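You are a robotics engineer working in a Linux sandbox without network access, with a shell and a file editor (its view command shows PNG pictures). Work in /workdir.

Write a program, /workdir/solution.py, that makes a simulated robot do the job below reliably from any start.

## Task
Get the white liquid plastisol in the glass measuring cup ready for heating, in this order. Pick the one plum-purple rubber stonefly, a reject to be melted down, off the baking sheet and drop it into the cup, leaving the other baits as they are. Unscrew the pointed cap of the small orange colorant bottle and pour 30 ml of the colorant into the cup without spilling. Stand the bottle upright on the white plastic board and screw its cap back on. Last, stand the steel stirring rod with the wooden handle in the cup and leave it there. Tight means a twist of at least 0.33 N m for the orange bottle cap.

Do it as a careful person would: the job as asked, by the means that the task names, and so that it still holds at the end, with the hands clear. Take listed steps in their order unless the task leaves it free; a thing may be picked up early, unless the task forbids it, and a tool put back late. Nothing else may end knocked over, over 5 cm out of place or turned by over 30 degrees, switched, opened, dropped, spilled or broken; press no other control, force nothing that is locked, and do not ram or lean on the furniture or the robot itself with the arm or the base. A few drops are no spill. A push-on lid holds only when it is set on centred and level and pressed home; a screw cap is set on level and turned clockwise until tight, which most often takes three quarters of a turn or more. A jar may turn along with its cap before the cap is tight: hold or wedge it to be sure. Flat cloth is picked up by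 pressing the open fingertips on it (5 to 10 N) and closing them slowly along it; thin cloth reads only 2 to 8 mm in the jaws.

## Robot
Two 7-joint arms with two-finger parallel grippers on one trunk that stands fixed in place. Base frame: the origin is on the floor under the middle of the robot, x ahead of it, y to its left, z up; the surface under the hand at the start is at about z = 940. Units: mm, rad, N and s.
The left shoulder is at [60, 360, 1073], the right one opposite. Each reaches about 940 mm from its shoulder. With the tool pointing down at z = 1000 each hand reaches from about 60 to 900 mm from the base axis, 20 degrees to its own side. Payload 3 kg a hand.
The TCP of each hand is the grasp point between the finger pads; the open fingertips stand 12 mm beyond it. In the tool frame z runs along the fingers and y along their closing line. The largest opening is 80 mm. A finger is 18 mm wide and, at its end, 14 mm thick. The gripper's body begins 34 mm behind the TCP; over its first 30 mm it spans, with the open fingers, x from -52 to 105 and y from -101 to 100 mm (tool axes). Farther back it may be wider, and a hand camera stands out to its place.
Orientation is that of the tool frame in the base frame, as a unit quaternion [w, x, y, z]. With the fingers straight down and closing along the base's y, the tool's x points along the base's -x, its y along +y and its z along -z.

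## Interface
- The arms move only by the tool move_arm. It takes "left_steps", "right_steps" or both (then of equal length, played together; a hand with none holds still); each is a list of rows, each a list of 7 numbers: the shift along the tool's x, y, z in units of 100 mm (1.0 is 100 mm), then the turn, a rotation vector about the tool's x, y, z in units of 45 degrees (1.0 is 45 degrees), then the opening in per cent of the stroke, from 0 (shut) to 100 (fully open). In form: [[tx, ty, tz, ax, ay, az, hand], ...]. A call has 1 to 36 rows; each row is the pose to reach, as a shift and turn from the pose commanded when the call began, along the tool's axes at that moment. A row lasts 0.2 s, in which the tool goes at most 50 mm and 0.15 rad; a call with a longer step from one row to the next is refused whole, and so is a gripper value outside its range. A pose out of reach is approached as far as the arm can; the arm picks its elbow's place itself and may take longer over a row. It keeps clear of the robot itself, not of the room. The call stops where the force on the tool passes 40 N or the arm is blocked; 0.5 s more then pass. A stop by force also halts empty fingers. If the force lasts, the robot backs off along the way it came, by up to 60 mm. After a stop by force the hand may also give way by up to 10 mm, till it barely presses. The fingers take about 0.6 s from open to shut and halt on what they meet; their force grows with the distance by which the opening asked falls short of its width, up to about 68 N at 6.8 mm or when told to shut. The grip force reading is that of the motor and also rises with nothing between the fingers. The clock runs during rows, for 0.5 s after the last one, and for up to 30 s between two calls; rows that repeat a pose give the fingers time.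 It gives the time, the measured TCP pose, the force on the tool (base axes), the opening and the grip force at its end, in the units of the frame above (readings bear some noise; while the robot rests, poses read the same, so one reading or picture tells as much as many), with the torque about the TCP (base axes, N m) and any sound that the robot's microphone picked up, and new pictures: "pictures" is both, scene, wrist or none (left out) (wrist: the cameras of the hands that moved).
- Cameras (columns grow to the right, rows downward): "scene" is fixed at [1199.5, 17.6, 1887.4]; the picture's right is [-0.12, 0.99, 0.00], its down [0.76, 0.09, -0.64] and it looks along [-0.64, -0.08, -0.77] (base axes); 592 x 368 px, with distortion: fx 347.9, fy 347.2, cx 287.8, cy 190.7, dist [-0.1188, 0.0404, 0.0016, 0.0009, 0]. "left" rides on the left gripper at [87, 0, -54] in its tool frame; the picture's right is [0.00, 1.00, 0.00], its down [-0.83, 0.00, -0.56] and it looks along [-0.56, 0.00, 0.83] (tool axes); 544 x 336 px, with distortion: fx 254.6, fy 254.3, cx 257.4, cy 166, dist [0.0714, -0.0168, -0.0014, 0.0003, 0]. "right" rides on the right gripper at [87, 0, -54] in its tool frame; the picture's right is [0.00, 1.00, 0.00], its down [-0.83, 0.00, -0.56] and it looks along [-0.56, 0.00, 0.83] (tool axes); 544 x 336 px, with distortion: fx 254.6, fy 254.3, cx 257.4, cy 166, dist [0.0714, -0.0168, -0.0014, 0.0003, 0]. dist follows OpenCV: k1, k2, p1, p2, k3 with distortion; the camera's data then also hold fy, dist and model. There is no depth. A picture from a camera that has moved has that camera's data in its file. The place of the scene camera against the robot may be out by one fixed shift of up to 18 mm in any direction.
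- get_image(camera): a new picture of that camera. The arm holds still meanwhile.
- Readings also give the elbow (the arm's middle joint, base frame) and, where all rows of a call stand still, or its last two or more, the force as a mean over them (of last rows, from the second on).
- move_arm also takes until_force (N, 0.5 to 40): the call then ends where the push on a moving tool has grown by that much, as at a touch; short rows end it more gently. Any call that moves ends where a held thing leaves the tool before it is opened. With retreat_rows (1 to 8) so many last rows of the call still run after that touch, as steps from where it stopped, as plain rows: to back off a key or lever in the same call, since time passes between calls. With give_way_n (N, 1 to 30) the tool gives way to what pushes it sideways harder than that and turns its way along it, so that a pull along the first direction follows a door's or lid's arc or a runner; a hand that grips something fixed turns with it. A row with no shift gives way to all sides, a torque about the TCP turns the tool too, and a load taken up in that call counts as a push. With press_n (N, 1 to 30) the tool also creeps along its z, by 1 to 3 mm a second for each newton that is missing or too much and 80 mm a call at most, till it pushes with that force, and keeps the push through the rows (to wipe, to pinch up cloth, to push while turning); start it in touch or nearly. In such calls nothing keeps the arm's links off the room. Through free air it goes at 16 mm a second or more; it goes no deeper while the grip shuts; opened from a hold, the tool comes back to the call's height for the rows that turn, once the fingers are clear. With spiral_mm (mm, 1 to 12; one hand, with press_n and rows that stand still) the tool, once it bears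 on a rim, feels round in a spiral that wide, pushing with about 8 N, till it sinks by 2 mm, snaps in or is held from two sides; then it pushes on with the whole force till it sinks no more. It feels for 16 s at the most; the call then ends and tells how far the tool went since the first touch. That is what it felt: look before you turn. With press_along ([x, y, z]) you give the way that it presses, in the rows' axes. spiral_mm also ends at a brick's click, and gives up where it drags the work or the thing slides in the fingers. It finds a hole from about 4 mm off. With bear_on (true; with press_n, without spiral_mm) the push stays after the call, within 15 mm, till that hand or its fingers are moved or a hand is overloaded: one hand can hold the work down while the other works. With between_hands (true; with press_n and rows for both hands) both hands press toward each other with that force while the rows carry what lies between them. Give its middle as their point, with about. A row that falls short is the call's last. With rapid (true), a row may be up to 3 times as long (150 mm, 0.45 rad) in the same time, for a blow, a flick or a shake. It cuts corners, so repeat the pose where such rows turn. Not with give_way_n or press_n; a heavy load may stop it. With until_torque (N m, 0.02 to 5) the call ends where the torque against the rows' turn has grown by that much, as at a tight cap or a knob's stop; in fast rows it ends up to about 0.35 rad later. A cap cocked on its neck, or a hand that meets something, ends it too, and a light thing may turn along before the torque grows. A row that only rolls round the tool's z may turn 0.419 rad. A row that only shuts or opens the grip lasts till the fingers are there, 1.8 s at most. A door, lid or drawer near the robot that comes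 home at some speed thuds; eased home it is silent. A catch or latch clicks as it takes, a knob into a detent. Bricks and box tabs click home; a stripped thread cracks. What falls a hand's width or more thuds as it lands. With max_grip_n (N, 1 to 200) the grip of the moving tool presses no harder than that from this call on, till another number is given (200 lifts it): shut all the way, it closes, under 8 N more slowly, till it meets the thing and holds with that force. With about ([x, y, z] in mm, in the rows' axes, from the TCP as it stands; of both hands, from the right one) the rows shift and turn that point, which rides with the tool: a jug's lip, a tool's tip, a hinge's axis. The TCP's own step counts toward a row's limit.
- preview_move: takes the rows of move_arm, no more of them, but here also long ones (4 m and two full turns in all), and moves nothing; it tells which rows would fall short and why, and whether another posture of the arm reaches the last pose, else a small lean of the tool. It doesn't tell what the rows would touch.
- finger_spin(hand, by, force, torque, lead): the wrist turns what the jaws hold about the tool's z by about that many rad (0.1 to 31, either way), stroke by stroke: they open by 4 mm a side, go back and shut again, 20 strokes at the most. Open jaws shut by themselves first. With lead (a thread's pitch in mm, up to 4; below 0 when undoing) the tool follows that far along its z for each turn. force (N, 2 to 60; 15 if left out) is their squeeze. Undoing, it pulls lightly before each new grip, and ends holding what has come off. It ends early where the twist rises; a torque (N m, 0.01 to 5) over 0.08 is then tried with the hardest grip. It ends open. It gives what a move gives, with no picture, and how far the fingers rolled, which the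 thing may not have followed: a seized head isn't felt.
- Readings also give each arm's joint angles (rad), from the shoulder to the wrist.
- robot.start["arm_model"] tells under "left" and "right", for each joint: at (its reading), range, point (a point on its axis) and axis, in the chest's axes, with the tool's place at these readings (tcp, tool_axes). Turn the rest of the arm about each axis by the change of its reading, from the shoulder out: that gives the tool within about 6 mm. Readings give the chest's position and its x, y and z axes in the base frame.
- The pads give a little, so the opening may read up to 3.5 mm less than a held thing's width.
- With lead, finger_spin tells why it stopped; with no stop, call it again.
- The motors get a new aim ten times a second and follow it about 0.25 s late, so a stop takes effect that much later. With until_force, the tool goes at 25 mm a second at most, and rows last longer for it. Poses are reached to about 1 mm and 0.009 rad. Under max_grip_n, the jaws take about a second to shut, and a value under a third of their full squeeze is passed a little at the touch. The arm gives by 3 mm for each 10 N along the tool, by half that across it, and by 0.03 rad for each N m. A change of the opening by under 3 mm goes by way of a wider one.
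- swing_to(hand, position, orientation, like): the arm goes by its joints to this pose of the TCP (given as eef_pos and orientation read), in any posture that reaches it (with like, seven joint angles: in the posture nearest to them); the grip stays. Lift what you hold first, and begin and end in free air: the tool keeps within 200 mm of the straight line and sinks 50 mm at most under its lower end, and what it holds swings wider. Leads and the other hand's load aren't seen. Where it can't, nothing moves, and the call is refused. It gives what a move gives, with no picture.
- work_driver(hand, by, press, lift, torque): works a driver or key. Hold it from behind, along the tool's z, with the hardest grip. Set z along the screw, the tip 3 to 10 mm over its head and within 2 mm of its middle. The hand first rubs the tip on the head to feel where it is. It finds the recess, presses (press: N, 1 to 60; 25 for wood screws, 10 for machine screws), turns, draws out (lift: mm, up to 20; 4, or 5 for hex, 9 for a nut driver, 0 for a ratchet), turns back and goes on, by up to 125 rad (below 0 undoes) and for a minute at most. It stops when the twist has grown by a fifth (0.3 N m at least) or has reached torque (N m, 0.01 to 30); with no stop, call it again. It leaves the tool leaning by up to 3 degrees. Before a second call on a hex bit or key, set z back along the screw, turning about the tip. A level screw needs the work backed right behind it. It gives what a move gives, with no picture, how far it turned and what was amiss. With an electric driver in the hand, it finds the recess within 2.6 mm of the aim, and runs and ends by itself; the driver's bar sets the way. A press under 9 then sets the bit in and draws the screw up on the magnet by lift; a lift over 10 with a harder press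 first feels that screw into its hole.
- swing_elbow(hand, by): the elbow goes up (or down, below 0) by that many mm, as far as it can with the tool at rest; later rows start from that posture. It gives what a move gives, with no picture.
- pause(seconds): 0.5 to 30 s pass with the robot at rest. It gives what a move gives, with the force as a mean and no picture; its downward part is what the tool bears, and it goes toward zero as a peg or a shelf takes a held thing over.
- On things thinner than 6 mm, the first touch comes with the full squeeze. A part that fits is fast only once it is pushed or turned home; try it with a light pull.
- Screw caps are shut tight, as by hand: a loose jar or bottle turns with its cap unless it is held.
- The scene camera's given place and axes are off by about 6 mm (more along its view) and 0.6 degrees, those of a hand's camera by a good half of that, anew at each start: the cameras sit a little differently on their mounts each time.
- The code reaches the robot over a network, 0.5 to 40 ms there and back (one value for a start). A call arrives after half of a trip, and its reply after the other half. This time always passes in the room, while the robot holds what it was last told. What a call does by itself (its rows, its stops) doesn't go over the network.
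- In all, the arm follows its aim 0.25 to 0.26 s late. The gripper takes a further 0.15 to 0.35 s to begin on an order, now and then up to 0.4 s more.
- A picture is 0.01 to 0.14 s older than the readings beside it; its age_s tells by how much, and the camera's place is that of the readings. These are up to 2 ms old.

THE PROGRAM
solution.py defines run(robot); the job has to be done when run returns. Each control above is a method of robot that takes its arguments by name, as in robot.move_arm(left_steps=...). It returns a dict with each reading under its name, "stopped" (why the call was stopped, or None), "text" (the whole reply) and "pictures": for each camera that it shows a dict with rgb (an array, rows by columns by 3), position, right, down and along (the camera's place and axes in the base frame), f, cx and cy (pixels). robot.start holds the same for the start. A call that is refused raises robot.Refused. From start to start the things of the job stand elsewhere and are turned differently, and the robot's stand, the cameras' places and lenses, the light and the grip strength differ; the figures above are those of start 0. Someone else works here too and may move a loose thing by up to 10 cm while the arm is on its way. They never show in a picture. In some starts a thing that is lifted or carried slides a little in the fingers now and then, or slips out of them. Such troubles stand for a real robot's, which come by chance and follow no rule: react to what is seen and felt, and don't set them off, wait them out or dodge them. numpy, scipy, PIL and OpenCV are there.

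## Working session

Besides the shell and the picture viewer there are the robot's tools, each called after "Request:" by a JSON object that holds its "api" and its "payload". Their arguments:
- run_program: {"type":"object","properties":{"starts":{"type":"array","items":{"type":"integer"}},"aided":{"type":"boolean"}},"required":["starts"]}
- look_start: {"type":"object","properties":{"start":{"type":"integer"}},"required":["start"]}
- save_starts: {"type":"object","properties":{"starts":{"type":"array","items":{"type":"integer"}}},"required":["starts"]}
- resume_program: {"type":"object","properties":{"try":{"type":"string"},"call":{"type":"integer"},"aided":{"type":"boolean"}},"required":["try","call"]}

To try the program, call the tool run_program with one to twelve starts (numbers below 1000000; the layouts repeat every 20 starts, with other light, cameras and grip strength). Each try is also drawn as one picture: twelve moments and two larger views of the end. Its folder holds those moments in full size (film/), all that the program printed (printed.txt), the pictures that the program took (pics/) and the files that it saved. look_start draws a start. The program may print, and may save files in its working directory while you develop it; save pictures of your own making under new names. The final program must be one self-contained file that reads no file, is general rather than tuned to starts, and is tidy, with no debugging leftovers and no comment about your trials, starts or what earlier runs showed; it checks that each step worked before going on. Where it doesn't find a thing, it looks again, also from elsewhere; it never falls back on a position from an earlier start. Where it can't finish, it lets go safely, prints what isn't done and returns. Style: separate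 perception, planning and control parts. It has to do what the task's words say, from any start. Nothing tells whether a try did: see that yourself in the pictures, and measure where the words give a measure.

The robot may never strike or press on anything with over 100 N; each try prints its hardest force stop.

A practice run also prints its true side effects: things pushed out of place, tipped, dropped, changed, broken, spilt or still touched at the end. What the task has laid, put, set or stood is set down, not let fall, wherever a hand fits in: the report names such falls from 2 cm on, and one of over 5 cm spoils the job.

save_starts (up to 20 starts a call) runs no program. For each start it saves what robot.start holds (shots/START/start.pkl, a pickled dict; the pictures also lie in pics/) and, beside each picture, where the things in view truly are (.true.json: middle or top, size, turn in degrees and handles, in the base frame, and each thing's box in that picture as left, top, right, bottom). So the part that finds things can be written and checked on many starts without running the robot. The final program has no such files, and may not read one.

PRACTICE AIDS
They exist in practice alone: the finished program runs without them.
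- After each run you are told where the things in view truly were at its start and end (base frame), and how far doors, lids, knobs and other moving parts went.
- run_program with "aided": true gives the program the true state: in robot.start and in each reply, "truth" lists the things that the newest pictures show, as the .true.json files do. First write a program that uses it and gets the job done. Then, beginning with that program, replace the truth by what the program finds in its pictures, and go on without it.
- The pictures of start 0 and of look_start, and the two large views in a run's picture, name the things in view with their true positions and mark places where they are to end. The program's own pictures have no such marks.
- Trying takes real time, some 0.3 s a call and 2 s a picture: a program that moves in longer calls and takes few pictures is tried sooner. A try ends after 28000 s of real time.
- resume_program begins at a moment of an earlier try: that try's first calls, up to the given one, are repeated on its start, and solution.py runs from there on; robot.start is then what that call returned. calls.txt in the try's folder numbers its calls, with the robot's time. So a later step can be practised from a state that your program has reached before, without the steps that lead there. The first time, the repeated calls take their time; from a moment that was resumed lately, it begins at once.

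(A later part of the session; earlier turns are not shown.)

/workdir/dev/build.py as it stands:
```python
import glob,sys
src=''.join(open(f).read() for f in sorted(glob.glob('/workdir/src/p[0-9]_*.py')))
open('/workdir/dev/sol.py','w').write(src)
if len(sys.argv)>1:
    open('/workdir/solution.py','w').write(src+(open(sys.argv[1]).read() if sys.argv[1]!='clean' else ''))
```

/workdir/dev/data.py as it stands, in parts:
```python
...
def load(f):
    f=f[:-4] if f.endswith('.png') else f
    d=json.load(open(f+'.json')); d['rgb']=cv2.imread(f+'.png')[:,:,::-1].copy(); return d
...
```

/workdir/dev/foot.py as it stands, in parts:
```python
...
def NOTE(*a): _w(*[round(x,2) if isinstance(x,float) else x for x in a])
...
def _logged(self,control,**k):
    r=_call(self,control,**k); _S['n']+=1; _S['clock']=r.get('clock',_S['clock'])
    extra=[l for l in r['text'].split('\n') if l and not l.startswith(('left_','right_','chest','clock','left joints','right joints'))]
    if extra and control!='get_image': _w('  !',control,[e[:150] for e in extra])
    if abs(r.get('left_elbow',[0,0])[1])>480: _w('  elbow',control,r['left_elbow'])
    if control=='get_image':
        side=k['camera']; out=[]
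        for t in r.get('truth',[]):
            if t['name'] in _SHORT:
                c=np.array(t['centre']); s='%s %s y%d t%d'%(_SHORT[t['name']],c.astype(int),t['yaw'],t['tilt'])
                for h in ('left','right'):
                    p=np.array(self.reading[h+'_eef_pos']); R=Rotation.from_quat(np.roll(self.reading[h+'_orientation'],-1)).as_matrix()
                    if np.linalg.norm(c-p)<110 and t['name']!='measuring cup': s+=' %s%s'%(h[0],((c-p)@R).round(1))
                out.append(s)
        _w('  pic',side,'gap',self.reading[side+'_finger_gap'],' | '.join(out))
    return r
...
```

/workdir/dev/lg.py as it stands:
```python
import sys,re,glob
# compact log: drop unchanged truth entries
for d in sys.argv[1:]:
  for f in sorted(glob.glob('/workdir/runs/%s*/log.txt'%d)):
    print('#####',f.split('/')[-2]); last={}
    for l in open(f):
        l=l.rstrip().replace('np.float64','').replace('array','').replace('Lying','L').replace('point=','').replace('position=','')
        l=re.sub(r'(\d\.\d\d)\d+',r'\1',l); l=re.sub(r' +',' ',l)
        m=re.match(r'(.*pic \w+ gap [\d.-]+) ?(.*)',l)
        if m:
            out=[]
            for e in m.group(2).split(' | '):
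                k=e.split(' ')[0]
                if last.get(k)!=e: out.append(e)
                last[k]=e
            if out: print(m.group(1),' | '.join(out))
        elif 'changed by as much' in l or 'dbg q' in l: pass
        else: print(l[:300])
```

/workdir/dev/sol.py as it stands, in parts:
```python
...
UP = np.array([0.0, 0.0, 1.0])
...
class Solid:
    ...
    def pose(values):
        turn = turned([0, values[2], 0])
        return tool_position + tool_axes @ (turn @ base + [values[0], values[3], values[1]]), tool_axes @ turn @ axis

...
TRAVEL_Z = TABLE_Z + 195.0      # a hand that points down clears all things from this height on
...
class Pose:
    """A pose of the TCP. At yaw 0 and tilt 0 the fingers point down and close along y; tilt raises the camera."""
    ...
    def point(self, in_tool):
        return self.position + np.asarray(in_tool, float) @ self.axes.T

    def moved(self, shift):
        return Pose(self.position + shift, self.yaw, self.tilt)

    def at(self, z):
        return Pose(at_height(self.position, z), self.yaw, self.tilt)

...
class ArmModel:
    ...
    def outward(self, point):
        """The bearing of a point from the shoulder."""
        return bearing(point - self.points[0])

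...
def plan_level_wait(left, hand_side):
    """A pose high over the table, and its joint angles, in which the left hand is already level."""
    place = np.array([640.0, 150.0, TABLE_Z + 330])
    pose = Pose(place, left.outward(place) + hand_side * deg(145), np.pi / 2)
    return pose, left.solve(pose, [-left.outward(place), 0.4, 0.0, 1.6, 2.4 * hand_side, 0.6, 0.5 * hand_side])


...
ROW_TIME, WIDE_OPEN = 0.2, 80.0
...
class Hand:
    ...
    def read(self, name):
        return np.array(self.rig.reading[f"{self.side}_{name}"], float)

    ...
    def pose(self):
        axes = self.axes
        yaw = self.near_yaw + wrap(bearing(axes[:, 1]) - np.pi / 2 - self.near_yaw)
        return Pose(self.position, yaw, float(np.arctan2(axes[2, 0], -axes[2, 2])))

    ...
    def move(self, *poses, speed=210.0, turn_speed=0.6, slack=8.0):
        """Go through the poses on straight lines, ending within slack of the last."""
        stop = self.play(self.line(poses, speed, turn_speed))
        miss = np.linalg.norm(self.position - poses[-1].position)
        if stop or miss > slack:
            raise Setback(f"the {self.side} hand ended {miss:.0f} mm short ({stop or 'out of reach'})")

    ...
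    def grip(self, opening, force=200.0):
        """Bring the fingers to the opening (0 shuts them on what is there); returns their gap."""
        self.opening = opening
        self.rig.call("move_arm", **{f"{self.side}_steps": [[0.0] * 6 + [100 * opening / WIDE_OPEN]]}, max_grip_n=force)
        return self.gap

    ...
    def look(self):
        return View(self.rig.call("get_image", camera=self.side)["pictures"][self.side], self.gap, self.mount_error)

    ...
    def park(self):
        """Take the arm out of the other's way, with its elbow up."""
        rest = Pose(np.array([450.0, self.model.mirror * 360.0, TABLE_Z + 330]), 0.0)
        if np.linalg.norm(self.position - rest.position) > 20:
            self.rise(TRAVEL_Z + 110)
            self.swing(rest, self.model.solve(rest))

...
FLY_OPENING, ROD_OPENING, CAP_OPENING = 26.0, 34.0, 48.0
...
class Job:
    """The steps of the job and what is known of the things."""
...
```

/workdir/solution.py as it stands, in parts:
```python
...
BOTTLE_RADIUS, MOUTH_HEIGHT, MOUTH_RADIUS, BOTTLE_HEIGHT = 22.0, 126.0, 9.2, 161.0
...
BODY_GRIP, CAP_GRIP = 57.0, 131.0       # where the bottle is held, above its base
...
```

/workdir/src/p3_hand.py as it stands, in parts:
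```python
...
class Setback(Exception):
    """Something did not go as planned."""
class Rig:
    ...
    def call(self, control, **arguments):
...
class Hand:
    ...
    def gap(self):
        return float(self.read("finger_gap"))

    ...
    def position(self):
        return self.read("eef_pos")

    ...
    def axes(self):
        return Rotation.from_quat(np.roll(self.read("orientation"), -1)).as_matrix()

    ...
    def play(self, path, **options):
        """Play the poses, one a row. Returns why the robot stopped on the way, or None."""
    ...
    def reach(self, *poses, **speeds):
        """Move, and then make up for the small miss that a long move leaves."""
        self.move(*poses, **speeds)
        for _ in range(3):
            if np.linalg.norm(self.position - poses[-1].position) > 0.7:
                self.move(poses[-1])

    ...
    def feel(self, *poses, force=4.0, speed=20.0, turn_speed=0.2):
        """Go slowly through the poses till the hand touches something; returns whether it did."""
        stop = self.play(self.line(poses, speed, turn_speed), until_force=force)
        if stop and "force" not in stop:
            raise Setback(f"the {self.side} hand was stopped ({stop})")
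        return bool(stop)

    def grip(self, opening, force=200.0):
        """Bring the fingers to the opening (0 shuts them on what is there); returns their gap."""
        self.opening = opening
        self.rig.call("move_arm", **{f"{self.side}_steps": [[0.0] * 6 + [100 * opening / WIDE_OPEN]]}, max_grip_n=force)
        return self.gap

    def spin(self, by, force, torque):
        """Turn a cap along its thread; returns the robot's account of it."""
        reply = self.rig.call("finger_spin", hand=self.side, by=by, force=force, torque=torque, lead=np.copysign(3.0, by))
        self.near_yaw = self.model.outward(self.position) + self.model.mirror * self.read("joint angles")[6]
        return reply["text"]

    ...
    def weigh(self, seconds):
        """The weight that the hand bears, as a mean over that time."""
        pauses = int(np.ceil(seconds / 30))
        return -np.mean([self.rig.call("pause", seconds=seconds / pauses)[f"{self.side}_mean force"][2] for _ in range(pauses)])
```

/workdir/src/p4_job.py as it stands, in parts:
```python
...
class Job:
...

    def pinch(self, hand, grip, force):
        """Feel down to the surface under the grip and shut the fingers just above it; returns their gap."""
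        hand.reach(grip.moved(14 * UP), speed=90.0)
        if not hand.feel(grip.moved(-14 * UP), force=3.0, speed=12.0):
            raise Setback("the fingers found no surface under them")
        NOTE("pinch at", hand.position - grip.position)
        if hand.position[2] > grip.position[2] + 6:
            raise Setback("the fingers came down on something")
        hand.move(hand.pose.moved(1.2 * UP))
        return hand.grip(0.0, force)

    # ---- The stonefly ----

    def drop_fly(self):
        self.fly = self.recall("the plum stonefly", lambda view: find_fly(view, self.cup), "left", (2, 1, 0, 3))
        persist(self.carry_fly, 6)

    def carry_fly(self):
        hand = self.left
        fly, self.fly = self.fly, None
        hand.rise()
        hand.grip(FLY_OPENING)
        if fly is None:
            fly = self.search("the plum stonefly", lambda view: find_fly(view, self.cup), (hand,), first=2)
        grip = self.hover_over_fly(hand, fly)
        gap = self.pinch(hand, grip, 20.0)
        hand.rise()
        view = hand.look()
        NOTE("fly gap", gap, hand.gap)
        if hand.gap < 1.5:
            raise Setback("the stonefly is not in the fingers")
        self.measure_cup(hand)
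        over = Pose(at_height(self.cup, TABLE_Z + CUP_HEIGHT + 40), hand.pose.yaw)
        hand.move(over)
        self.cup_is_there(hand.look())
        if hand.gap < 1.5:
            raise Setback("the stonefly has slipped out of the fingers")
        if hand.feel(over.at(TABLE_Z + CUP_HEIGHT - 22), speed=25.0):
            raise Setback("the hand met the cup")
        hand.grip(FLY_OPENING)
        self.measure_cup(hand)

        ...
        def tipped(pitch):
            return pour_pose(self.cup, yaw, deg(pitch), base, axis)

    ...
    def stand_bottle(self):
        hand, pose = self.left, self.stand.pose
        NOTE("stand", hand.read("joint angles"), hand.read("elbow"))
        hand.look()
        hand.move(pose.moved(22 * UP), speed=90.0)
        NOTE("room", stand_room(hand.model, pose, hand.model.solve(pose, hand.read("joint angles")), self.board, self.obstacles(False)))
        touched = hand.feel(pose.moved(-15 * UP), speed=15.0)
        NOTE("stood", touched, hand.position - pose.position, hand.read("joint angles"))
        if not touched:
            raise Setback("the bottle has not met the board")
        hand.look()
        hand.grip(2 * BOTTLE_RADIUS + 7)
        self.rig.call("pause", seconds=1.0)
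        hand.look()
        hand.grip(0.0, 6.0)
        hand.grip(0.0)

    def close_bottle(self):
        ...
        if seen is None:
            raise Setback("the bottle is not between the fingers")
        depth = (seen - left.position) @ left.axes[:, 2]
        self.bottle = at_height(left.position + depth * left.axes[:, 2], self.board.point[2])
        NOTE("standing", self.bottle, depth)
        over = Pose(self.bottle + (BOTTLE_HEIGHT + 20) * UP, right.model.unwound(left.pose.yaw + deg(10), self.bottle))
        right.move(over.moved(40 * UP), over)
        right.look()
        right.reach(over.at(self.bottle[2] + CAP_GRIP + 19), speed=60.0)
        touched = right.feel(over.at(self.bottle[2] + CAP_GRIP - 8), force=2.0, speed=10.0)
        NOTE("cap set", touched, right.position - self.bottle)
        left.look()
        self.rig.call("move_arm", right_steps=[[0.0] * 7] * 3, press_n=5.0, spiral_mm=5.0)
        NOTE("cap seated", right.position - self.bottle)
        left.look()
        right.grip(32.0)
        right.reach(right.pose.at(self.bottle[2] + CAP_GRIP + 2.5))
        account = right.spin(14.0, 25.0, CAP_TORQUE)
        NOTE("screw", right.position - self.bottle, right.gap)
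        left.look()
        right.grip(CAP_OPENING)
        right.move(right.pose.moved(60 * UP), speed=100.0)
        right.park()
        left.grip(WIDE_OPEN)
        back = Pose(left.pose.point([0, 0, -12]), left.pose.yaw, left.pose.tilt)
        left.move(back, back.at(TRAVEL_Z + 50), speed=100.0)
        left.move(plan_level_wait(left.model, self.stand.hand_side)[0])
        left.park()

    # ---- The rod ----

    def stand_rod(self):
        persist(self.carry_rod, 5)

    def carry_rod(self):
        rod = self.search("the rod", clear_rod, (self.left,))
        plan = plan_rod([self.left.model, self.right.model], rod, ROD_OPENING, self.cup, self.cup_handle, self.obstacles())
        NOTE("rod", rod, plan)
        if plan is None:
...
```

```bash
cd /workdir && cat > dev/conf.py <<'EOF'
_RESUME=('019_start103','close_bottle'); _ONLY=['close_bottle']
def _x(self):
    left,right=self.left,self.right
    right.near_yaw = right.model.outward(right.position) + right.model.mirror * right.read("joint angles")[6]
    def st(n):
        left.look(); NOTE(n, left.position, left.read('contact_force'), left.read('elbow'))
    st('start')
    right.grip(CAP_OPENING)
    right.move(right.pose.moved(60 * UP), speed=100.0); st('right up')
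    right.park(); st('parked')
    left.grip(WIDE_OPEN); st('opened')
    back = Pose(left.pose.point([0, 0, -12]), left.pose.yaw, left.pose.tilt)
    left.move(back); st('back')
    left.move(back.at(TRAVEL_Z + 50), speed=100.0); st('up')
    left.move(plan_level_wait(left.model, self.stand.hand_side)[0]); st('wait')
Job.close_bottle=_x
EOF
python3 dev/build.py dev/foot.py; sed -n 116,128p runs/019_start103/calls.txt | tr '\n' ';'
```

```text
116 348.5 s move_arm;117 377.2 s finger_spin;118 377.2 s get_image;119 378.4 s move_arm;120 379.8 s move_arm;121 381.3 s move_arm;122 383.8 s swing_to;123 385.0 s move_arm;124 387.7 s move_arm;125 390.6 s move_arm;126 394.0 s swing_to;127 395.7 s move_arm;128 395.8 s get_image;
```

View /workdir/runs/019_start103/film.png

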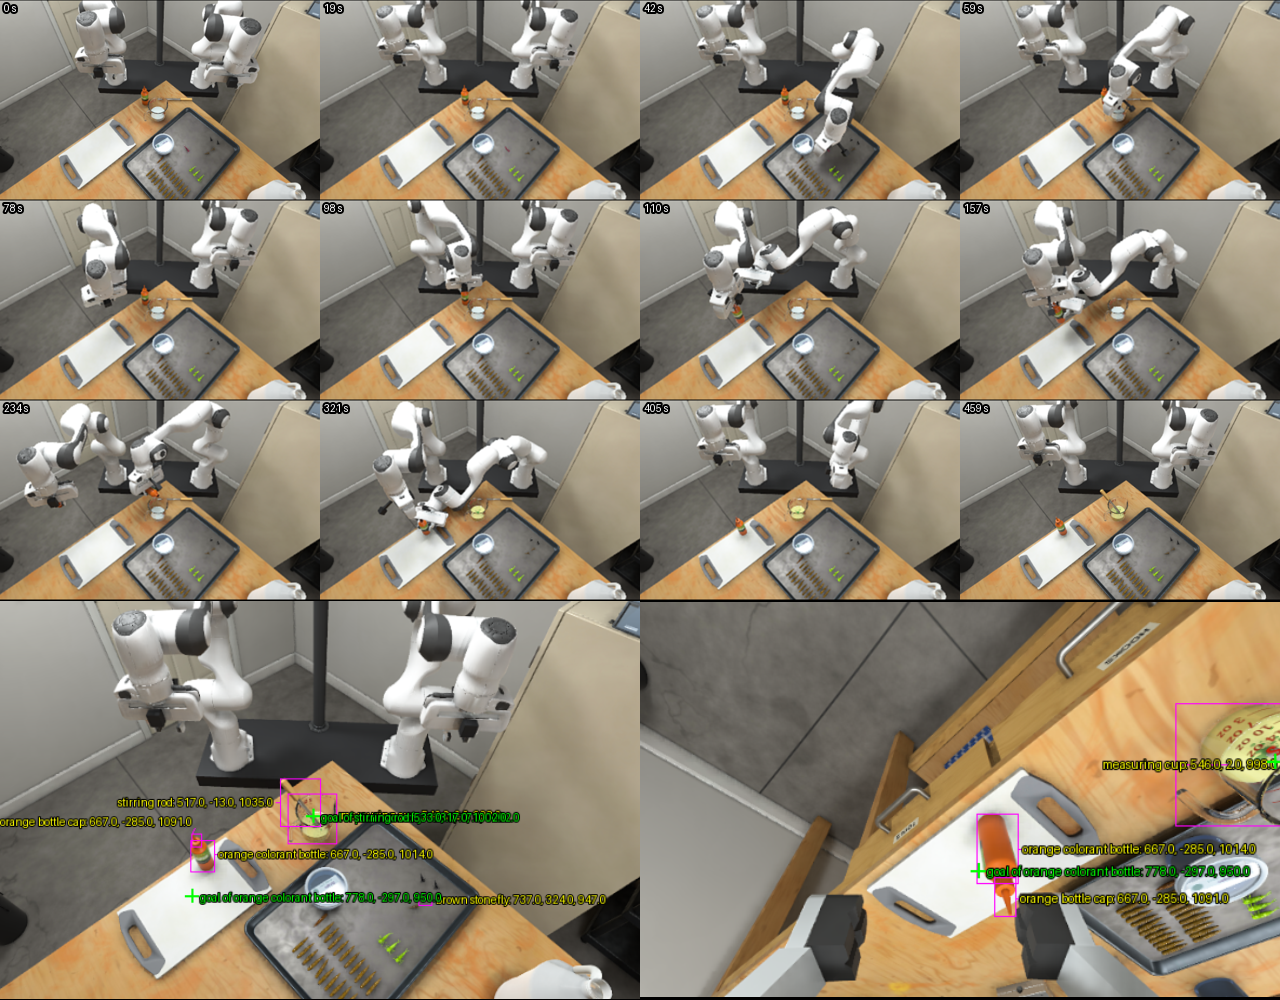

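Request:
{"api": "resume_program", "payload": {"try": "019_start103", "call": 118, "aided": true}}

```text
start 103: the program ran to its end; ended at 395 s after 15 calls; force stops 0; side effects: none; picture: runs/020_start103/film.png
truly, at the start (base frame, mm): plum stonefly middle [739.0, 183.0, 947.0], turned 37.0 degrees; measuring cup middle [546.0, 2.0, 998.0], turned 131.0 degrees; orange colorant bottle middle [440.0, -65.0, 1003.0], turned 45.0 degrees; white board top [778.0, -297.0, 950.0], turned -45.0 degrees; stirring rod middle [408.0, 120.0, 948.0], turned -88.0 degrees; orange bottle cap middle [440.0, -65.0, 1080.0], turned 45.0 degrees; black stonefly middle [675.0, 321.0, 947.0], turned 10.0 degrees; black stonefly middle [695.0, 358.0, 947.0], turned 5.0 degrees; brown stonefly middle [737.0, 324.0, 947.0], turned 125.0 degrees; brown stonefly middle [761.0, 289.0, 947.0], turned 105.0 degrees; tub lid middle [738.0, 55.0, 999.0], turned -45.0 degrees; plastic board middle [778.0, -297.0, 945.0], turned -45.0 degrees; baking sheet middle [788.0, 160.0, 952.0], turned -43.0 degrees; plastisol puck middle [738.0, 55.0, 967.0], turned -45.0 degrees; bait tub middle [738.0, 55.0, 974.0], turned -45.0 degrees
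truly, at the end (base frame, mm): measuring cup middle [546.0, 2.0, 998.0], turned 131.0 degrees; orange colorant bottle middle [664.0, -271.0, 1014.0], turned 107.0 degrees; white board top [778.0, -297.0, 950.0], turned -45.0 degrees; stirring rod middle [408.0, 120.0, 948.0], turned -88.0 degrees; orange bottle cap middle [664.0, -271.0, 1091.0], turned -145.0 degrees; tub lid middle [738.0, 55.0, 999.0], turned -45.0 degrees; plastisol puck middle [738.0, 55.0, 967.0], turned -45.0 degrees; bait tub middle [738.0, 55.0, 974.0], turned -45.0 degrees; baking sheet middle [788.0, 160.0, 952.0], turned -43.0 degrees; brown stonefly middle [761.0, 289.0, 947.0], turned 105.0 degrees; amber grub middle [807.0, 46.0, 949.0]; brown stonefly middle [737.0, 324.0, 947.0], turned 125.0 degrees; olive grub middle [832.0, 60.0, 949.0], turned -43.0 degrees; lime stonefly middle [850.0, 205.0, 948.0]; olive grub middle [846.0, 74.0, 949.0], turned -43.0 degrees; olive grub middle [863.0, 85.0, 949.0], turned -43.0 degrees
truly, parts that move: hook drawer slides from 0 (shut) to 300 (open) mm: 0 at the start, 0 to 0 on the way, 0 at the end; tool drawer slides from 0 (shut) to 300 (open) mm: 0 at the start, 0 to 0 on the way, 0 at the end
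Done.
```

```bash
cd /workdir; python3 dev/lg.py 020 | cut -c1-210
```

```text
##### 020_start103
[104 0s 989] === step close_bottle
[105 0s 990] pic left gap 42.4 fly [527 12 950] y54 t0 | cup [546 2 998] y131 t0 | bottle [ 665 -268 1014] y109 t0 l[6.9 0.2 0.8] r[-1. -1.1 69.2] | rod [408 120 948] y-88 t0 | cap [ 664 -268 1091] y-143 t0 l[8
[105 0s 990] start [ 664.2 -267.6 1007.1] [-0.3 0.1 -0.3] [ 263.5 137.5 1201.6]
[108 383s 999] pic left gap 42.4 bottle [ 665 -268 1014] y109 t0 l[6.9 0.2 0.8] | cap [ 664 -268 1091] y-143 t0 l[83.9 0.3 -0.3] r[-0.6 0.1 52.3]
[108 383s 999] right up [ 664.2 -267.6 1007.1] [ 0.2 0.2 -0.1] [ 263.5 137.5 1201.6]
[111 387s 1015] pic left gap 42.4 bottle [ 664 -268 1014] y109 t0 l[ 6.9 0.3 -0.1] | cap [ 664 -268 1091] y-143 t0 l[83.9 0.2 -0.2]
[111 387s 1015] parked [ 664.1 -267.7 1007.1] [ 0.2 -0.7 -0.3] [ 263.5 137.5 1201.6]
[113 388s 1020] pic left gap 79.4 bottle [ 664 -271 1014] y107 t0 l[6.8 3.3 0.4] | cap [ 664 -271 1091] y-145 t0 l[83.8 3.2 0.3]
[113 388s 1020] opened [ 664.2 -267.7 1007.2] [ 0.1 -0.4 -0.5] [ 263.5 137.5 1201.6]
[115 389s 1025] pic left gap 79.4 bottle [ 664 -271 1014] y107 t0 l[ 6.5 3.7 12.6] | cap [ 664 -271 1091] y-145 t0 l[83.5 3.6 12.4]
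[115 389s 1025] back [ 652.3 -265.1 1007.5] [-0.8 0.1 0.9] [ 257.6 138.8 1209.7]
[117 392s 1033] pic left gap 79.4 bottle [ 664 -271 1014] y107 t0 | cap [ 664 -271 1091] y-145 t0 l[-93.4 3.1 12.4]
[117 392s 1033] up [ 652.4 -265.2 1184.4] [ 0.2 -0.8 0.1] [ 238. 170.6 1271.2]
[119 395s 1040] pic left gap 79.4 cap [ 664 -271 1091] y-145 t0
[119 395s 1040] wait [ 639.2 150. 1270.5] [ 1.2 0.7 -0.1] [ 81.3 348.6 1400. ]
[119 395s 1040] PRINT Done.
```

```bash
cd /workdir && python3 - <<'EOF'
s=open('src/p3_hand.py').read()
s=s.replace('''    def spin(self''','''    def release(self, opening):
        """Ease the grip and then open it in two steps, so that the pads do not flick what they held."""
        self.grip(min(self.grip(0.0, 4.0) + 6, opening))
        if opening > self.opening + 3:
            self.grip(opening)

    def spin(self''')
open('src/p3_hand.py','w').write(s)

s=open('src/p4_job.py').read()
i=s.index('    def pinch(self'); j=s.index('    # ---- The stonefly')
s=s[:i]+'''    def pinch(self, hand, grip, force, sounding=0.0):
        """Lower the fingers to the grip, or to the surface within sounding under it, and shut them; returns their gap."""
        hand.reach(grip.moved(16 * UP), speed=90.0)
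        if hand.feel(grip.moved(-sounding * UP), force=3.0, speed=9.0):
            NOTE("pinch at", hand.position - grip.position)
            if hand.position[2] > grip.position[2] + 8:
                raise Setback("the fingers came down on something")
            hand.move(hand.pose.moved(1.2 * UP))
        return hand.grip(0.0, force)

'''+s[j:]
s=s.replace('self.pinch(hand, grip, 20.0)','self.pinch(hand, grip, 20.0, sounding=9.0)')
s=s.replace('        hand.grip(2 * BOTTLE_RADIUS + 7)\n','        hand.release(2 * BOTTLE_RADIUS + 6)\n')
s=s.replace('        left.grip(WIDE_OPEN)\n        back','        left.release(WIDE_OPEN)\n        left.look()\n        back')
i=s.index('        right.reach(over.at(self.bottle[2] + CAP_GRIP + 19)'); j=s.index('        right.reach(right.pose.at(self.bottle[2] + CAP_GRIP + 2.5))')
s=s[:i]+'''        self.seat_cap(over)
        left.look()
        right.release(32.0)
'''+s[j:]
s=s.replace('''    # ---- The rod ----
''','''    def seat_cap(self, over):
        """Feel the height of the mouth with the cap held off centre, then feel the cap down over the neck."""
        hand, lowest = self.right, self.bottle[2] + CAP_GRIP - 8
        beside = over.moved(6 * over.axes[:, 1])
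        hand.reach(beside.at(self.bottle[2] + CAP_GRIP + 19), speed=60.0)
        if not hand.feel(beside.at(lowest), force=2.0, speed=8.0):
            raise Setback("the cap has not met the bottle")
        mouth = hand.position[2]
        NOTE("mouth", hand.position - self.bottle)
        for x, y in ((0, 0), (4, 0), (-4, 0), (0, 4), (0, -4)):
            aim = over.moved(over.axes @ [x, y, 0])
            hand.move(hand.pose.at(mouth + 3))
            hand.reach(aim.at(mouth + 3))
            hand.feel(aim.at(lowest), force=2.0, speed=8.0)
            NOTE("cap set", hand.position - self.bottle)
            if hand.position[2] > mouth - 3:
                hand.spiral(force=5.0, width=4.0)
                NOTE("cap seated", hand.position - self.bottle)
            if hand.position[2] < mouth - 3:
                return
        raise Setback("the cap does not go over the neck")

    # ---- The rod ----
''')
open('src/p4_job.py','w').write(s)
s=open('src/p3_hand.py').read()
s=s.replace('''    def grip(self''','''    def spiral(self, force, width):
        """Press along the fingers and feel round for a hole."""
        self.rig.call("move_arm", **{f"{self.side}_steps": [[0.0] * 6 + [100 * self.opening / WIDE_OPEN]] * 3},
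                      press_n=force, spiral_mm=width)

    def grip(self''')
open('src/p3_hand.py','w').write(s)
s=open('dev/foot.py').read()
s=s.replace("'right joints'))]","'right joints','stops so far','hardest press'))]")
open('dev/foot.py','w').write(s)
EOF
cat > dev/conf.py <<'EOF'
_NW=6
def _layout(job):
    import json
    c=np.array([t for t in job.rig.robot.start['truth'] if t['name']=='measuring cup'][0]['centre'])
    def cc(s):
        for cam in ('scene','left','right'):
            for t in json.load(open('/workdir/shots/%d/pics/000_%s.true.json'%(s,cam)))['things']:
                if t['name']=='measuring cup': return np.array(t['centre'])
    return int(np.argmin([np.linalg.norm(cc(s)-c) for s in range(20)]))
def POUR(job,hand,tipped):
    try: k=[6,11,12,4,7,9,13,14,15,16,17,10].index(_layout(job))%6
    except Exception: k=0
    peak,hold=[(96,9),(96,16),(102,3),(102,7),(110,1),(110,4)][k]
    def w():
        ws=[hand.weigh(30) for _ in range(_NW)]; NOTE('W',np.array(ws)*1000,np.mean(ws)*1000); return np.mean(ws)
    def pour(peak,hold):
        n=int(np.ceil((peak-75)/7)); up=list(np.linspace(75,peak,n+1)[1:])
        ang=up+[peak]*hold+up[::-1][1:]+[75,75]
        NOTE('stop',hand.play([tipped(a) for a in ang]),np.degrees(hand.pose.tilt))
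    NOTE('tilt',np.degrees(hand.pose.tilt)); w0=w(); pour(peak,hold); hand.look(); w1=w(); NOTE('POURED',peak,hold,(w0-w1)/9.81*1000)
EOF
python3 dev/build.py dev/foot.py && python3 -m pyflakes solution.py 2>/dev/null | head; python3 -c "
import ast;ast.parse(open('solution.py').read())"; nproc
```

```text
2
```

Request:
{"api": "run_program", "payload": {"starts": [106,111,112,104,107,109,113,114,115,116,117,110], "aided": true}}

```text
start 106: the program ran to its end; ended at 721 s after 191 calls; force stops 0; side effects: none; picture: runs/021_start106/film.png
truly, at the start (base frame, mm): plum stonefly middle [704.0, 218.0, 947.0], turned 37.0 degrees; measuring cup middle [406.0, 34.0, 998.0], turned -154.0 degrees; orange colorant bottle middle [557.0, -116.0, 1003.0], turned -140.0 degrees; white board top [743.0, -261.0, 950.0], turned -45.0 degrees; stirring rod middle [314.0, 140.0, 948.0], turned 48.0 degrees; orange bottle cap middle [557.0, -116.0, 1080.0], turned -140.0 degrees; tub lid middle [703.0, 91.0, 999.0], turned -45.0 degrees; plastisol puck middle [703.0, 91.0, 967.0], turned -45.0 degrees; bait tub middle [703.0, 91.0, 974.0], turned -45.0 degrees; black stonefly middle [640.0, 357.0, 947.0], turned 10.0 degrees
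truly, at the end (base frame, mm): measuring cup middle [406.0, 34.0, 998.0], turned -154.0 degrees; orange colorant bottle middle [648.0, -209.0, 1014.0], turned -124.0 degrees; white board top [743.0, -261.0, 950.0], turned -45.0 degrees; stirring rod middle [366.0, -1.0, 1035.0], turned 51.0 degrees; orange bottle cap middle [648.0, -209.0, 1091.0], turned -39.0 degrees; black stonefly middle [640.0, 357.0, 947.0], turned 10.0 degrees; black stonefly middle [659.0, 393.0, 947.0], turned 5.0 degrees; brown stonefly middle [701.0, 359.0, 947.0], turned 125.0 degrees; brown stonefly middle [725.0, 324.0, 947.0], turned 105.0 degrees; plastic board middle [743.0, -261.0, 945.0], turned -45.0 degrees
truly, parts that move: hook drawer slides from 0 (shut) to 300 (open) mm: 0 at the start, 0 to 0 on the way, 0 at the end; tool drawer slides from 0 (shut) to 300 (open) mm: 0 at the start, 0 to 0 on the way, 0 at the end
Done.

start 111: the program ran to its end; ended at 751 s after 213 calls; force stops 0; side effects: none; picture: runs/021_start111/film.png
truly, at the start (base frame, mm): plum stonefly middle [704.0, 218.0, 947.0], turned 37.0 degrees; measuring cup middle [416.0, 110.0, 998.0], turned -142.0 degrees; orange colorant bottle middle [380.0, -40.0, 1003.0], turned 120.0 degrees; white board top [743.0, -261.0, 950.0], turned -45.0 degrees; stirring rod middle [388.0, 251.0, 948.0], turned 39.0 degrees; orange bottle cap middle [380.0, -40.0, 1080.0], turned 120.0 degrees; black stonefly middle [640.0, 357.0, 947.0], turned 10.0 degrees; black stonefly middle [659.0, 393.0, 947.0], turned 5.0 degrees; brown stonefly middle [701.0, 359.0, 947.0], turned 125.0 degrees; tub lid middle [703.0, 91.0, 999.0], turned -45.0 degrees; plastic board middle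 [743.0, -261.0, 945.0], turned -45.0 degrees; brown stonefly middle [725.0, 324.0, 947.0], turned 105.0 degrees; plastisol puck middle [703.0, 91.0, 967.0], turned -45.0 degrees; bait tub middle [703.0, 91.0, 974.0], turned -45.0 degrees; baking sheet middle [752.0, 195.0, 952.0], turned -43.0 degrees
truly, at the end (base frame, mm): measuring cup middle [416.0, 110.0, 998.0], turned -142.0 degrees; orange colorant bottle middle [647.0, -205.0, 1014.0], turned 155.0 degrees; white board top [743.0, -261.0, 950.0], turned -45.0 degrees; stirring rod middle [366.0, 94.0, 1035.0], turned 6.0 degrees; orange bottle cap middle [647.0, -205.0, 1091.0], turned -118.0 degrees; black stonefly middle [640.0, 357.0, 947.0], turned 10.0 degrees; black stonefly middle [659.0, 393.0, 947.0], turned 5.0 degrees; brown stonefly middle [701.0, 359.0, 947.0], turned 125.0 degrees; brown stonefly middle [725.0, 324.0, 947.0], turned 105.0 degrees; plastic board middle [743.0, -261.0, 945.0], turned -45.0 degrees
truly, parts that move: hook drawer slides from 0 (shut) to 300 (open) mm: 0 at the start, 0 to 0 on the way, 0 at the end; tool drawer slides from 0 (shut) to 300 (open) mm: 0 at the start, 0 to 0 on the way, 0 at the end
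Trying again: the fingers have not got the rod's handle.
Done.

start 112: the program ran to its end; ended at 678 s after 178 calls; force stops 0; side effects: none; picture: runs/021_start112/film.png
truly, at the start (base frame, mm): plum stonefly middle [704.0, 289.0, 947.0], turned 37.0 degrees; measuring cup middle [496.0, 117.0, 998.0], turned -41.0 degrees; orange colorant bottle middle [378.0, 76.0, 1003.0], turned 151.0 degrees; white board top [743.0, -191.0, 950.0], turned -45.0 degrees; stirring rod middle [307.0, 186.0, 948.0], turned 63.0 degrees; orange bottle cap middle [378.0, 76.0, 1080.0], turned 151.0 degrees; tub lid middle [703.0, 161.0, 999.0], turned -45.0 degrees
truly, at the end (base frame, mm): measuring cup middle [496.0, 117.0, 998.0], turned -41.0 degrees; orange colorant bottle middle [625.0, -156.0, 1014.0], turned -140.0 degrees; white board top [743.0, -191.0, 950.0], turned -45.0 degrees; stirring rod middle [499.0, 73.0, 1035.0], turned 73.0 degrees; orange bottle cap middle [625.0, -156.0, 1091.0], turned -32.0 degrees; black stonefly middle [640.0, 427.0, 947.0], turned 10.0 degrees; black stonefly middle [659.0, 464.0, 947.0], turned 5.0 degrees; brown stonefly middle [701.0, 430.0, 947.0], turned 125.0 degrees; tub lid middle [703.0, 161.0, 999.0], turned -45.0 degrees; brown stonefly middle [725.0, 395.0, 947.0], turned 105.0 degrees; plastisol puck middle [703.0, 161.0, 967.0], turned -45.0 degrees; bait tub middle [703.0, 161.0, 974.0], turned -45.0 degrees
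truly, parts that move: tool drawer slides from 0 (shut) to 300 (open) mm: 0 at the start, 0 to 0 on the way, 0 at the end; hook drawer slides from 0 (shut) to 300 (open) mm: 0 at the start, 0 to 0 on the way, 0 at the end
Done.

start 104: the program ran to its end; ended at 819 s after 209 calls; force stops 0; side effects: none; picture: runs/021_start104/film.png
truly, at the start (base frame, mm): plum stonefly middle [739.0, 183.0, 947.0], turned 37.0 degrees; measuring cup middle [451.0, 84.0, 998.0], turned 44.0 degrees; orange colorant bottle middle [424.0, -59.0, 1003.0], turned -112.0 degrees; white board top [778.0, -297.0, 950.0], turned -45.0 degrees; stirring rod middle [414.0, 209.0, 948.0], turned 48.0 degrees; orange bottle cap middle [424.0, -59.0, 1080.0], turned -112.0 degrees; tub lid middle [738.0, 55.0, 999.0], turned -45.0 degrees; black stonefly middle [675.0, 321.0, 947.0], turned 10.0 degrees
truly, at the end (base frame, mm): measuring cup middle [451.0, 84.0, 998.0], turned 44.0 degrees; orange colorant bottle middle [667.0, -250.0, 1014.0], turned -81.0 degrees; white board top [778.0, -297.0, 950.0], turned -45.0 degrees; stirring rod middle [505.0, 18.0, 948.0], turned 29.0 degrees; tub lid middle [738.0, 55.0, 999.0], turned -45.0 degrees; orange bottle cap middle [666.0, -250.0, 1091.0], turned 1.0 degrees; black stonefly middle [675.0, 321.0, 947.0], turned 10.0 degrees; plastisol puck middle [738.0, 55.0, 967.0], turned -45.0 degrees; bait tub middle [738.0, 55.0, 974.0], turned -45.0 degrees; black stonefly middle [695.0, 357.0, 947.0], turned 5.0 degrees; brown stonefly middle [737.0, 324.0, 947.0], turned 125.0 degrees; brown stonefly middle [761.0, 288.0, 947.0], turned 105.0 degrees; baking sheet middle [788.0, 160.0, 952.0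], turned -43.0 degrees; amber grub middle [807.0, 46.0, 949.0]; lime stonefly middle [850.0, 204.0, 948.0]; olive grub middle [832.0, 60.0, 949.0], turned -43.0 degrees
truly, parts that move: hook drawer slides from 0 (shut) to 300 (open) mm: 0 at the start, 0 to 0 on the way, 0 at the end; tool drawer slides from 0 (shut) to 300 (open) mm: 0 at the start, 0 to 0 on the way, 0 at the end
Trying again: the fingers have not got the rod's handle.
Trying again: the rod is not to be seen.
Trying again: the rod is not to be seen.
Trying again: the rod is not to be seen.
Not done: standing the rod in the cup. Reason: the rod is not to be seen.

start 107: the program ran to its end; ended at 683 s after 174 calls; force stops 0; side effects: none; picture: runs/021_start107/film.png
truly, at the start (base frame, mm): plum stonefly middle [739.0, 254.0, 947.0], turned 37.0 degrees; measuring cup middle [482.0, 98.0, 998.0], turned 109.0 degrees; orange colorant bottle middle [590.0, -69.0, 1003.0], turned -119.0 degrees; white board top [778.0, -226.0, 950.0], turned -45.0 degrees; stirring rod middle [374.0, 176.0, 948.0], turned 45.0 degrees; orange bottle cap middle [590.0, -69.0, 1080.0], turned -119.0 degrees; tub lid middle [738.0, 126.0, 999.0], turned -45.0 degrees; plastisol puck middle [738.0, 126.0, 967.0], turned -45.0 degrees; bait tub middle [738.0, 126.0, 974.0], turned -45.0 degrees; plastic board middle [778.0, -226.0, 945.0], turned -45.0 degrees; black stonefly middle [675.0, 392.0, 947.0], turned 10.0 degrees
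truly, at the end (base frame, mm): measuring cup middle [482.0, 98.0, 998.0], turned 109.0 degrees; orange colorant bottle middle [729.0, -218.0, 1014.0], turned -103.0 degrees; white board top [778.0, -226.0, 950.0], turned -45.0 degrees; stirring rod middle [461.0, 86.0, 1035.0], turned 64.0 degrees; orange bottle cap middle [729.0, -218.0, 1091.0], turned -12.0 degrees; black stonefly middle [675.0, 392.0, 947.0], turned 10.0 degrees; black stonefly middle [695.0, 428.0, 947.0], turned 5.0 degrees; brown stonefly middle [737.0, 395.0, 947.0], turned 125.0 degrees; brown stonefly middle [761.0, 359.0, 947.0], turned 105.0 degrees
truly, parts that move: tool drawer slides from 0 (shut) to 300 (open) mm: 0 at the start, 0 to 0 on the way, 0 at the end; hook drawer slides from 0 (shut) to 300 (open) mm: 0 at the start, 0 to 0 on the way, 0 at the end
Done.

start 109: the program ran to its end; ended at 687 s after 170 calls; force stops 0; side effects: none; picture: runs/021_start109/film.png
truly, at the start (base frame, mm): plum stonefly middle [704.0, 289.0, 947.0], turned 37.0 degrees; measuring cup middle [420.0, 97.0, 998.0], turned -63.0 degrees; orange colorant bottle middle [537.0, -25.0, 1003.0], turned 39.0 degrees; white board top [743.0, -191.0, 950.0], turned -45.0 degrees; stirring rod middle [338.0, 211.0, 948.0], turned 45.0 degrees; orange bottle cap middle [537.0, -25.0, 1080.0], turned 39.0 degrees; plastic board middle [743.0, -191.0, 945.0], turned -45.0 degrees
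truly, at the end (base frame, mm): measuring cup middle [420.0, 97.0, 998.0], turned -63.0 degrees; orange colorant bottle middle [693.0, -185.0, 1014.0], turned 65.0 degrees; white board top [743.0, -191.0, 950.0], turned -45.0 degrees; stirring rod middle [409.0, 52.0, 1035.0], turned 55.0 degrees; orange bottle cap middle [693.0, -185.0, 1091.0], turned 151.0 degrees; black stonefly middle [640.0, 427.0, 947.0], turned 10.0 degrees; black stonefly middle [659.0, 464.0, 947.0], turned 5.0 degrees; brown stonefly middle [701.0, 430.0, 947.0], turned 125.0 degrees; tub lid middle [703.0, 161.0, 999.0], turned -45.0 degrees; brown stonefly middle [725.0, 395.0, 947.0], turned 105.0 degrees; plastisol puck middle [703.0, 161.0, 967.0], turned -45.0 degrees; bait tub middle [703.0, 161.0, 974.0], turned -45.0 degrees
truly, parts that move: tool drawer slides from 0 (shut) to 300 (open) mm: 0 at the start, 0 to 0 on the way, 0 at the end; hook drawer slides from 0 (shut) to 300 (open) mm: 0 at the start, 0 to 0 on the way, 0 at the end
Done.

start 113: the program ran to its end; ended at 695 s after 178 calls; force stops 0; side effects: none; picture: runs/021_start113/film.png
truly, at the start (base frame, mm): plum stonefly middle [739.0, 253.0, 947.0], turned 37.0 degrees; measuring cup middle [399.0, 54.0, 998.0], turned -126.0 degrees; orange colorant bottle middle [523.0, 19.0, 1003.0], turned 48.0 degrees; white board top [778.0, -226.0, 950.0], turned -45.0 degrees; stirring rod middle [499.0, 148.0, 948.0], turned 132.0 degrees; orange bottle cap middle [523.0, 19.0, 1080.0], turned 48.0 degrees; tub lid middle [738.0, 126.0, 999.0], turned -45.0 degrees; black stonefly middle [675.0, 392.0, 947.0], turned 10.0 degrees; plastisol puck middle [738.0, 126.0,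 967.0], turned -45.0 degrees; bait tub middle [738.0, 126.0, 974.0], turned -45.0 degrees
truly, at the end (base frame, mm): measuring cup middle [399.0, 54.0, 998.0], turned -126.0 degrees; orange colorant bottle middle [685.0, -174.0, 1014.0], turned 78.0 degrees; white board top [778.0, -226.0, 950.0], turned -45.0 degrees; stirring rod middle [354.0, 29.0, 1035.0], turned 15.0 degrees; orange bottle cap middle [685.0, -174.0, 1091.0], turned 178.0 degrees; black stonefly middle [695.0, 428.0, 947.0], turned 5.0 degrees; brown stonefly middle [737.0, 394.0, 947.0], turned 125.0 degrees; brown stonefly middle [761.0, 359.0, 947.0], turned 105.0 degrees
truly, parts that move: tool drawer slides from 0 (shut) to 300 (open) mm: 0 at the start, 0 to 0 on the way, 0 at the end; hook drawer slides from 0 (shut) to 300 (open) mm: 0 at the start, 0 to 0 on the way, 0 at the end
Done.

start 114: the program ran to its end; ended at 724 s after 191 calls; force stops 0; side effects: none; picture: runs/021_start114/film.png
truly, at the start (base frame, mm): plum stonefly middle [704.0, 289.0, 947.0], turned 37.0 degrees; measuring cup middle [435.0, 144.0, 998.0], turned 125.0 degrees; orange colorant bottle middle [506.0, -76.0, 1003.0], turned 147.0 degrees; white board top [742.0, -191.0, 950.0], turned -45.0 degrees; stirring rod middle [339.0, 211.0, 948.0], turned 45.0 degrees; orange bottle cap middle [506.0, -76.0, 1080.0], turned 147.0 degrees; plastic board middle [742.0, -191.0, 945.0], turned -45.0 degrees
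truly, at the end (base frame, mm): measuring cup middle [435.0, 144.0, 998.0], turned 125.0 degrees; orange colorant bottle middle [696.0, -184.0, 1014.0], turned 171.0 degrees; white board top [742.0, -191.0, 950.0], turned -45.0 degrees; stirring rod middle [339.0, 211.0, 948.0], turned 45.0 degrees; black stonefly middle [636.0, 430.0, 947.0], turned 10.0 degrees; black stonefly middle [656.0, 466.0, 947.0], turned 5.0 degrees; hook drawer middle [518.0, 99.0, 835.0], slid to 0.0 (shut 0.0, open 300.0); brown stonefly middle [697.0, 432.0, 947.0], turned 125.0 degrees; brown stonefly middle [721.0, 396.0, 947.0], turned 105.0 degrees; bait tub middle [695.0, 165.0, 974.0], turned -45.0 degrees; plastisol puck middle [695.0, 165.0, 967.0], turned -45.0 degrees; tub lid middle [695.0, 165.0, 999.0], turned -45.0 degrees; baking sheet middle [748.0, 268.0, 952.0], turned -44.0 degrees; orange bottle cap middle [696.0, -184.0, 1091.0], turned 98.0 degrees; amber grub middle [767.0, 155.0, 949.0]; lime stonefly middle [810.0, 312.0, 948.0]
truly, parts that move: tool drawer slides from 0 (shut) to 300 (open) mm: 0 at the start, 0 to 0 on the way, 0 at the end; hook drawer slides from 0 (shut) to 300 (open) mm: 0 at the start, 0 to 0 on the way, 0 at the end
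Trying again: the rod is no longer where it was.
Trying again: the rod is no longer where it was.
Trying again: the fingers have not got the rod's handle.
Trying again: the rod is no longer where it was.
Not done: standing the rod in the cup. Reason: the fingers have not got the rod's handle.

start 115: the program ran to its end; ended at 696 s after 170 calls; force stops 0; side effects: none; picture: runs/021_start115/film.png
truly, at the start (base frame, mm): plum stonefly middle [739.0, 253.0, 947.0], turned 37.0 degrees; measuring cup middle [488.0, 82.0, 998.0], turned -122.0 degrees; orange colorant bottle middle [555.0, -50.0, 1003.0], turned 60.0 degrees; white board top [778.0, -226.0, 950.0], turned -45.0 degrees; stirring rod middle [346.0, 139.0, 948.0], turned -124.0 degrees; orange bottle cap middle [555.0, -50.0, 1080.0], turned 60.0 degrees; black stonefly middle [675.0, 392.0, 947.0], turned 10.0 degrees; tub lid middle [738.0, 126.0, 999.0], turned -45.0 degrees; black stonefly middle [695.0, 428.0, 947.0], turned 5.0 degrees; brown stonefly middle [737.0, 394.0, 947.0], turned 125.0 degrees; brown stonefly middle [761.0, 359.0, 947.0], turned 105.0 degrees
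truly, at the end (base frame, mm): measuring cup middle [488.0, 82.0, 998.0], turned -122.0 degrees; orange colorant bottle middle [729.0, -218.0, 1014.0], turned 87.0 degrees; white board top [778.0, -226.0, 950.0], turned -45.0 degrees; stirring rod middle [446.0, 50.0, 1035.0], turned 25.0 degrees; orange bottle cap middle [729.0, -218.0, 1091.0], turned 170.0 degrees; black stonefly middle [675.0, 392.0, 947.0], turned 10.0 degrees; black stonefly middle [695.0, 428.0, 947.0], turned 5.0 degrees; brown stonefly middle [737.0, 394.0, 947.0], turned 125.0 degrees; brown stonefly middle [761.0, 359.0, 947.0], turned 105.0 degrees
truly, parts that move: tool drawer slides from 0 (shut) to 300 (open) mm: 0 at the start, 0 to 0 on the way, 0 at the end; hook drawer slides from 0 (shut) to 300 (open) mm: 0 at the start, 0 to 0 on the way, 0 at the end
Done.

start 116: the program ran to its end; ended at 669 s after 168 calls; force stops 0; side effects: none; picture: runs/021_start116/film.png
truly, at the start (base frame, mm): plum stonefly middle [704.0, 218.0, 947.0], turned 37.0 degrees; measuring cup middle [432.0, 41.0, 998.0], turned -121.0 degrees; orange colorant bottle middle [548.0, -40.0, 1003.0], turned 8.0 degrees; white board top [742.0, -262.0, 950.0], turned -45.0 degrees; stirring rod middle [339.0, 141.0, 948.0], turned 45.0 degrees; orange bottle cap middle [548.0, -40.0, 1080.0], turned 8.0 degrees
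truly, at the end (base frame, mm): measuring cup middle [432.0, 41.0, 998.0], turned -121.0 degrees; orange colorant bottle middle [675.0, -236.0, 1014.0], turned 22.0 degrees; white board top [742.0, -262.0, 950.0], turned -45.0 degrees; stirring rod middle [390.0, 13.0, 1035.0], turned 17.0 degrees; orange bottle cap middle [675.0, -236.0, 1091.0], turned 116.0 degrees; black stonefly middle [640.0, 356.0, 947.0], turned 10.0 degrees; black stonefly middle [659.0, 393.0, 947.0], turned 5.0 degrees; plastic board middle [742.0, -262.0, 945.0], turned -45.0 degrees
truly, parts that move: hook drawer slides from 0 (shut) to 300 (open) mm: 0 at the start, 0 to 0 on the way, 0 at the end; tool drawer slides from 0 (shut) to 300 (open) mm: 0 at the start, 0 to 0 on the way, 0 at the end
Done.

start 117: the program ran to its end; ended at 683 s after 166 calls; force stops 0; side effects: none; picture: runs/021_start117/film.png
truly, at the start (base frame, mm): plum stonefly middle [704.0, 218.0, 947.0], turned 37.0 degrees; measuring cup middle [415.0, -13.0, 998.0], turned -78.0 degrees; orange colorant bottle middle [589.0, 26.0, 1003.0], turned -53.0 degrees; white board top [742.0, -262.0, 950.0], turned -45.0 degrees; stirring rod middle [339.0, 141.0, 948.0], turned 45.0 degrees; orange bottle cap middle [589.0, 26.0, 1080.0], turned -53.0 degrees; tub lid middle [703.0, 90.0, 999.0], turned -45.0 degrees; black stonefly middle [640.0, 356.0, 947.0], turned 10.0 degrees; black stonefly middle [659.0, 393.0, 947.0], turned 5.0 degrees; brown stonefly middle [701.0, 359.0, 947.0], turned 125.0 degrees; plastisol puck middle [703.0, 90.0, 967.0], turned -45.0 degrees; bait tub middle [703.0, 90.0, 974.0], turned -45.0 degrees; brown stonefly middle [725.0, 324.0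, 947.0], turned 105.0 degrees
truly, at the end (base frame, mm): measuring cup middle [415.0, -13.0, 998.0], turned -78.0 degrees; orange colorant bottle middle [694.0, -254.0, 1014.0], turned -32.0 degrees; white board top [742.0, -262.0, 950.0], turned -45.0 degrees; stirring rod middle [394.0, -55.0, 1035.0], turned 40.0 degrees; orange bottle cap middle [694.0, -254.0, 1091.0], turned 65.0 degrees; brown stonefly middle [701.0, 359.0, 947.0], turned 125.0 degrees; plastic board middle [742.0, -262.0, 945.0], turned -45.0 degrees
truly, parts that move: hook drawer slides from 0 (shut) to 300 (open) mm: 0 at the start, 0 to 0 on the way, 0 at the end; tool drawer slides from 0 (shut) to 300 (open) mm: 0 at the start, 0 to 0 on the way, 0 at the end
Done.

start 110: the program ran to its end; ended at 716 s after 192 calls; force stops 0; side effects: none; picture: runs/021_start110/film.png
truly, at the start (base frame, mm): plum stonefly middle [739.0, 183.0, 947.0], turned 37.0 degrees; measuring cup middle [408.0, 6.0, 998.0], turned 34.0 degrees; orange colorant bottle middle [553.0, -163.0, 1003.0], turned -160.0 degrees; white board top [778.0, -297.0, 950.0], turned -45.0 degrees; stirring rod middle [374.0, 105.0, 948.0], turned 45.0 degrees; orange bottle cap middle [553.0, -163.0, 1080.0], turned -160.0 degrees; plastic board middle [778.0, -297.0, 945.0], turned -45.0 degrees
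truly, at the end (base frame, mm): measuring cup middle [408.0, 6.0, 998.0], turned 34.0 degrees; orange colorant bottle middle [684.0, -246.0, 1014.0], turned -135.0 degrees; white board top [778.0, -297.0, 950.0], turned -45.0 degrees; stirring rod middle [405.0, -10.0, 1035.0], turned 48.0 degrees; orange bottle cap middle [684.0, -246.0, 1091.0], turned 144.0 degrees; black stonefly middle [675.0, 321.0, 947.0], turned 10.0 degrees; black stonefly middle [695.0, 357.0, 947.0], turned 5.0 degrees; brown stonefly middle [737.0, 324.0, 947.0], turned 125.0 degrees
truly, parts that move: hook drawer slides from 0 (shut) to 300 (open) mm: 0 at the start, 0 to 0 on the way, 0 at the end; tool drawer slides from 0 (shut) to 300 (open) mm: 0 at the start, 0 to 0 on the way, 0 at the end
Trying again: the rod is no longer where it was.
Done.
```

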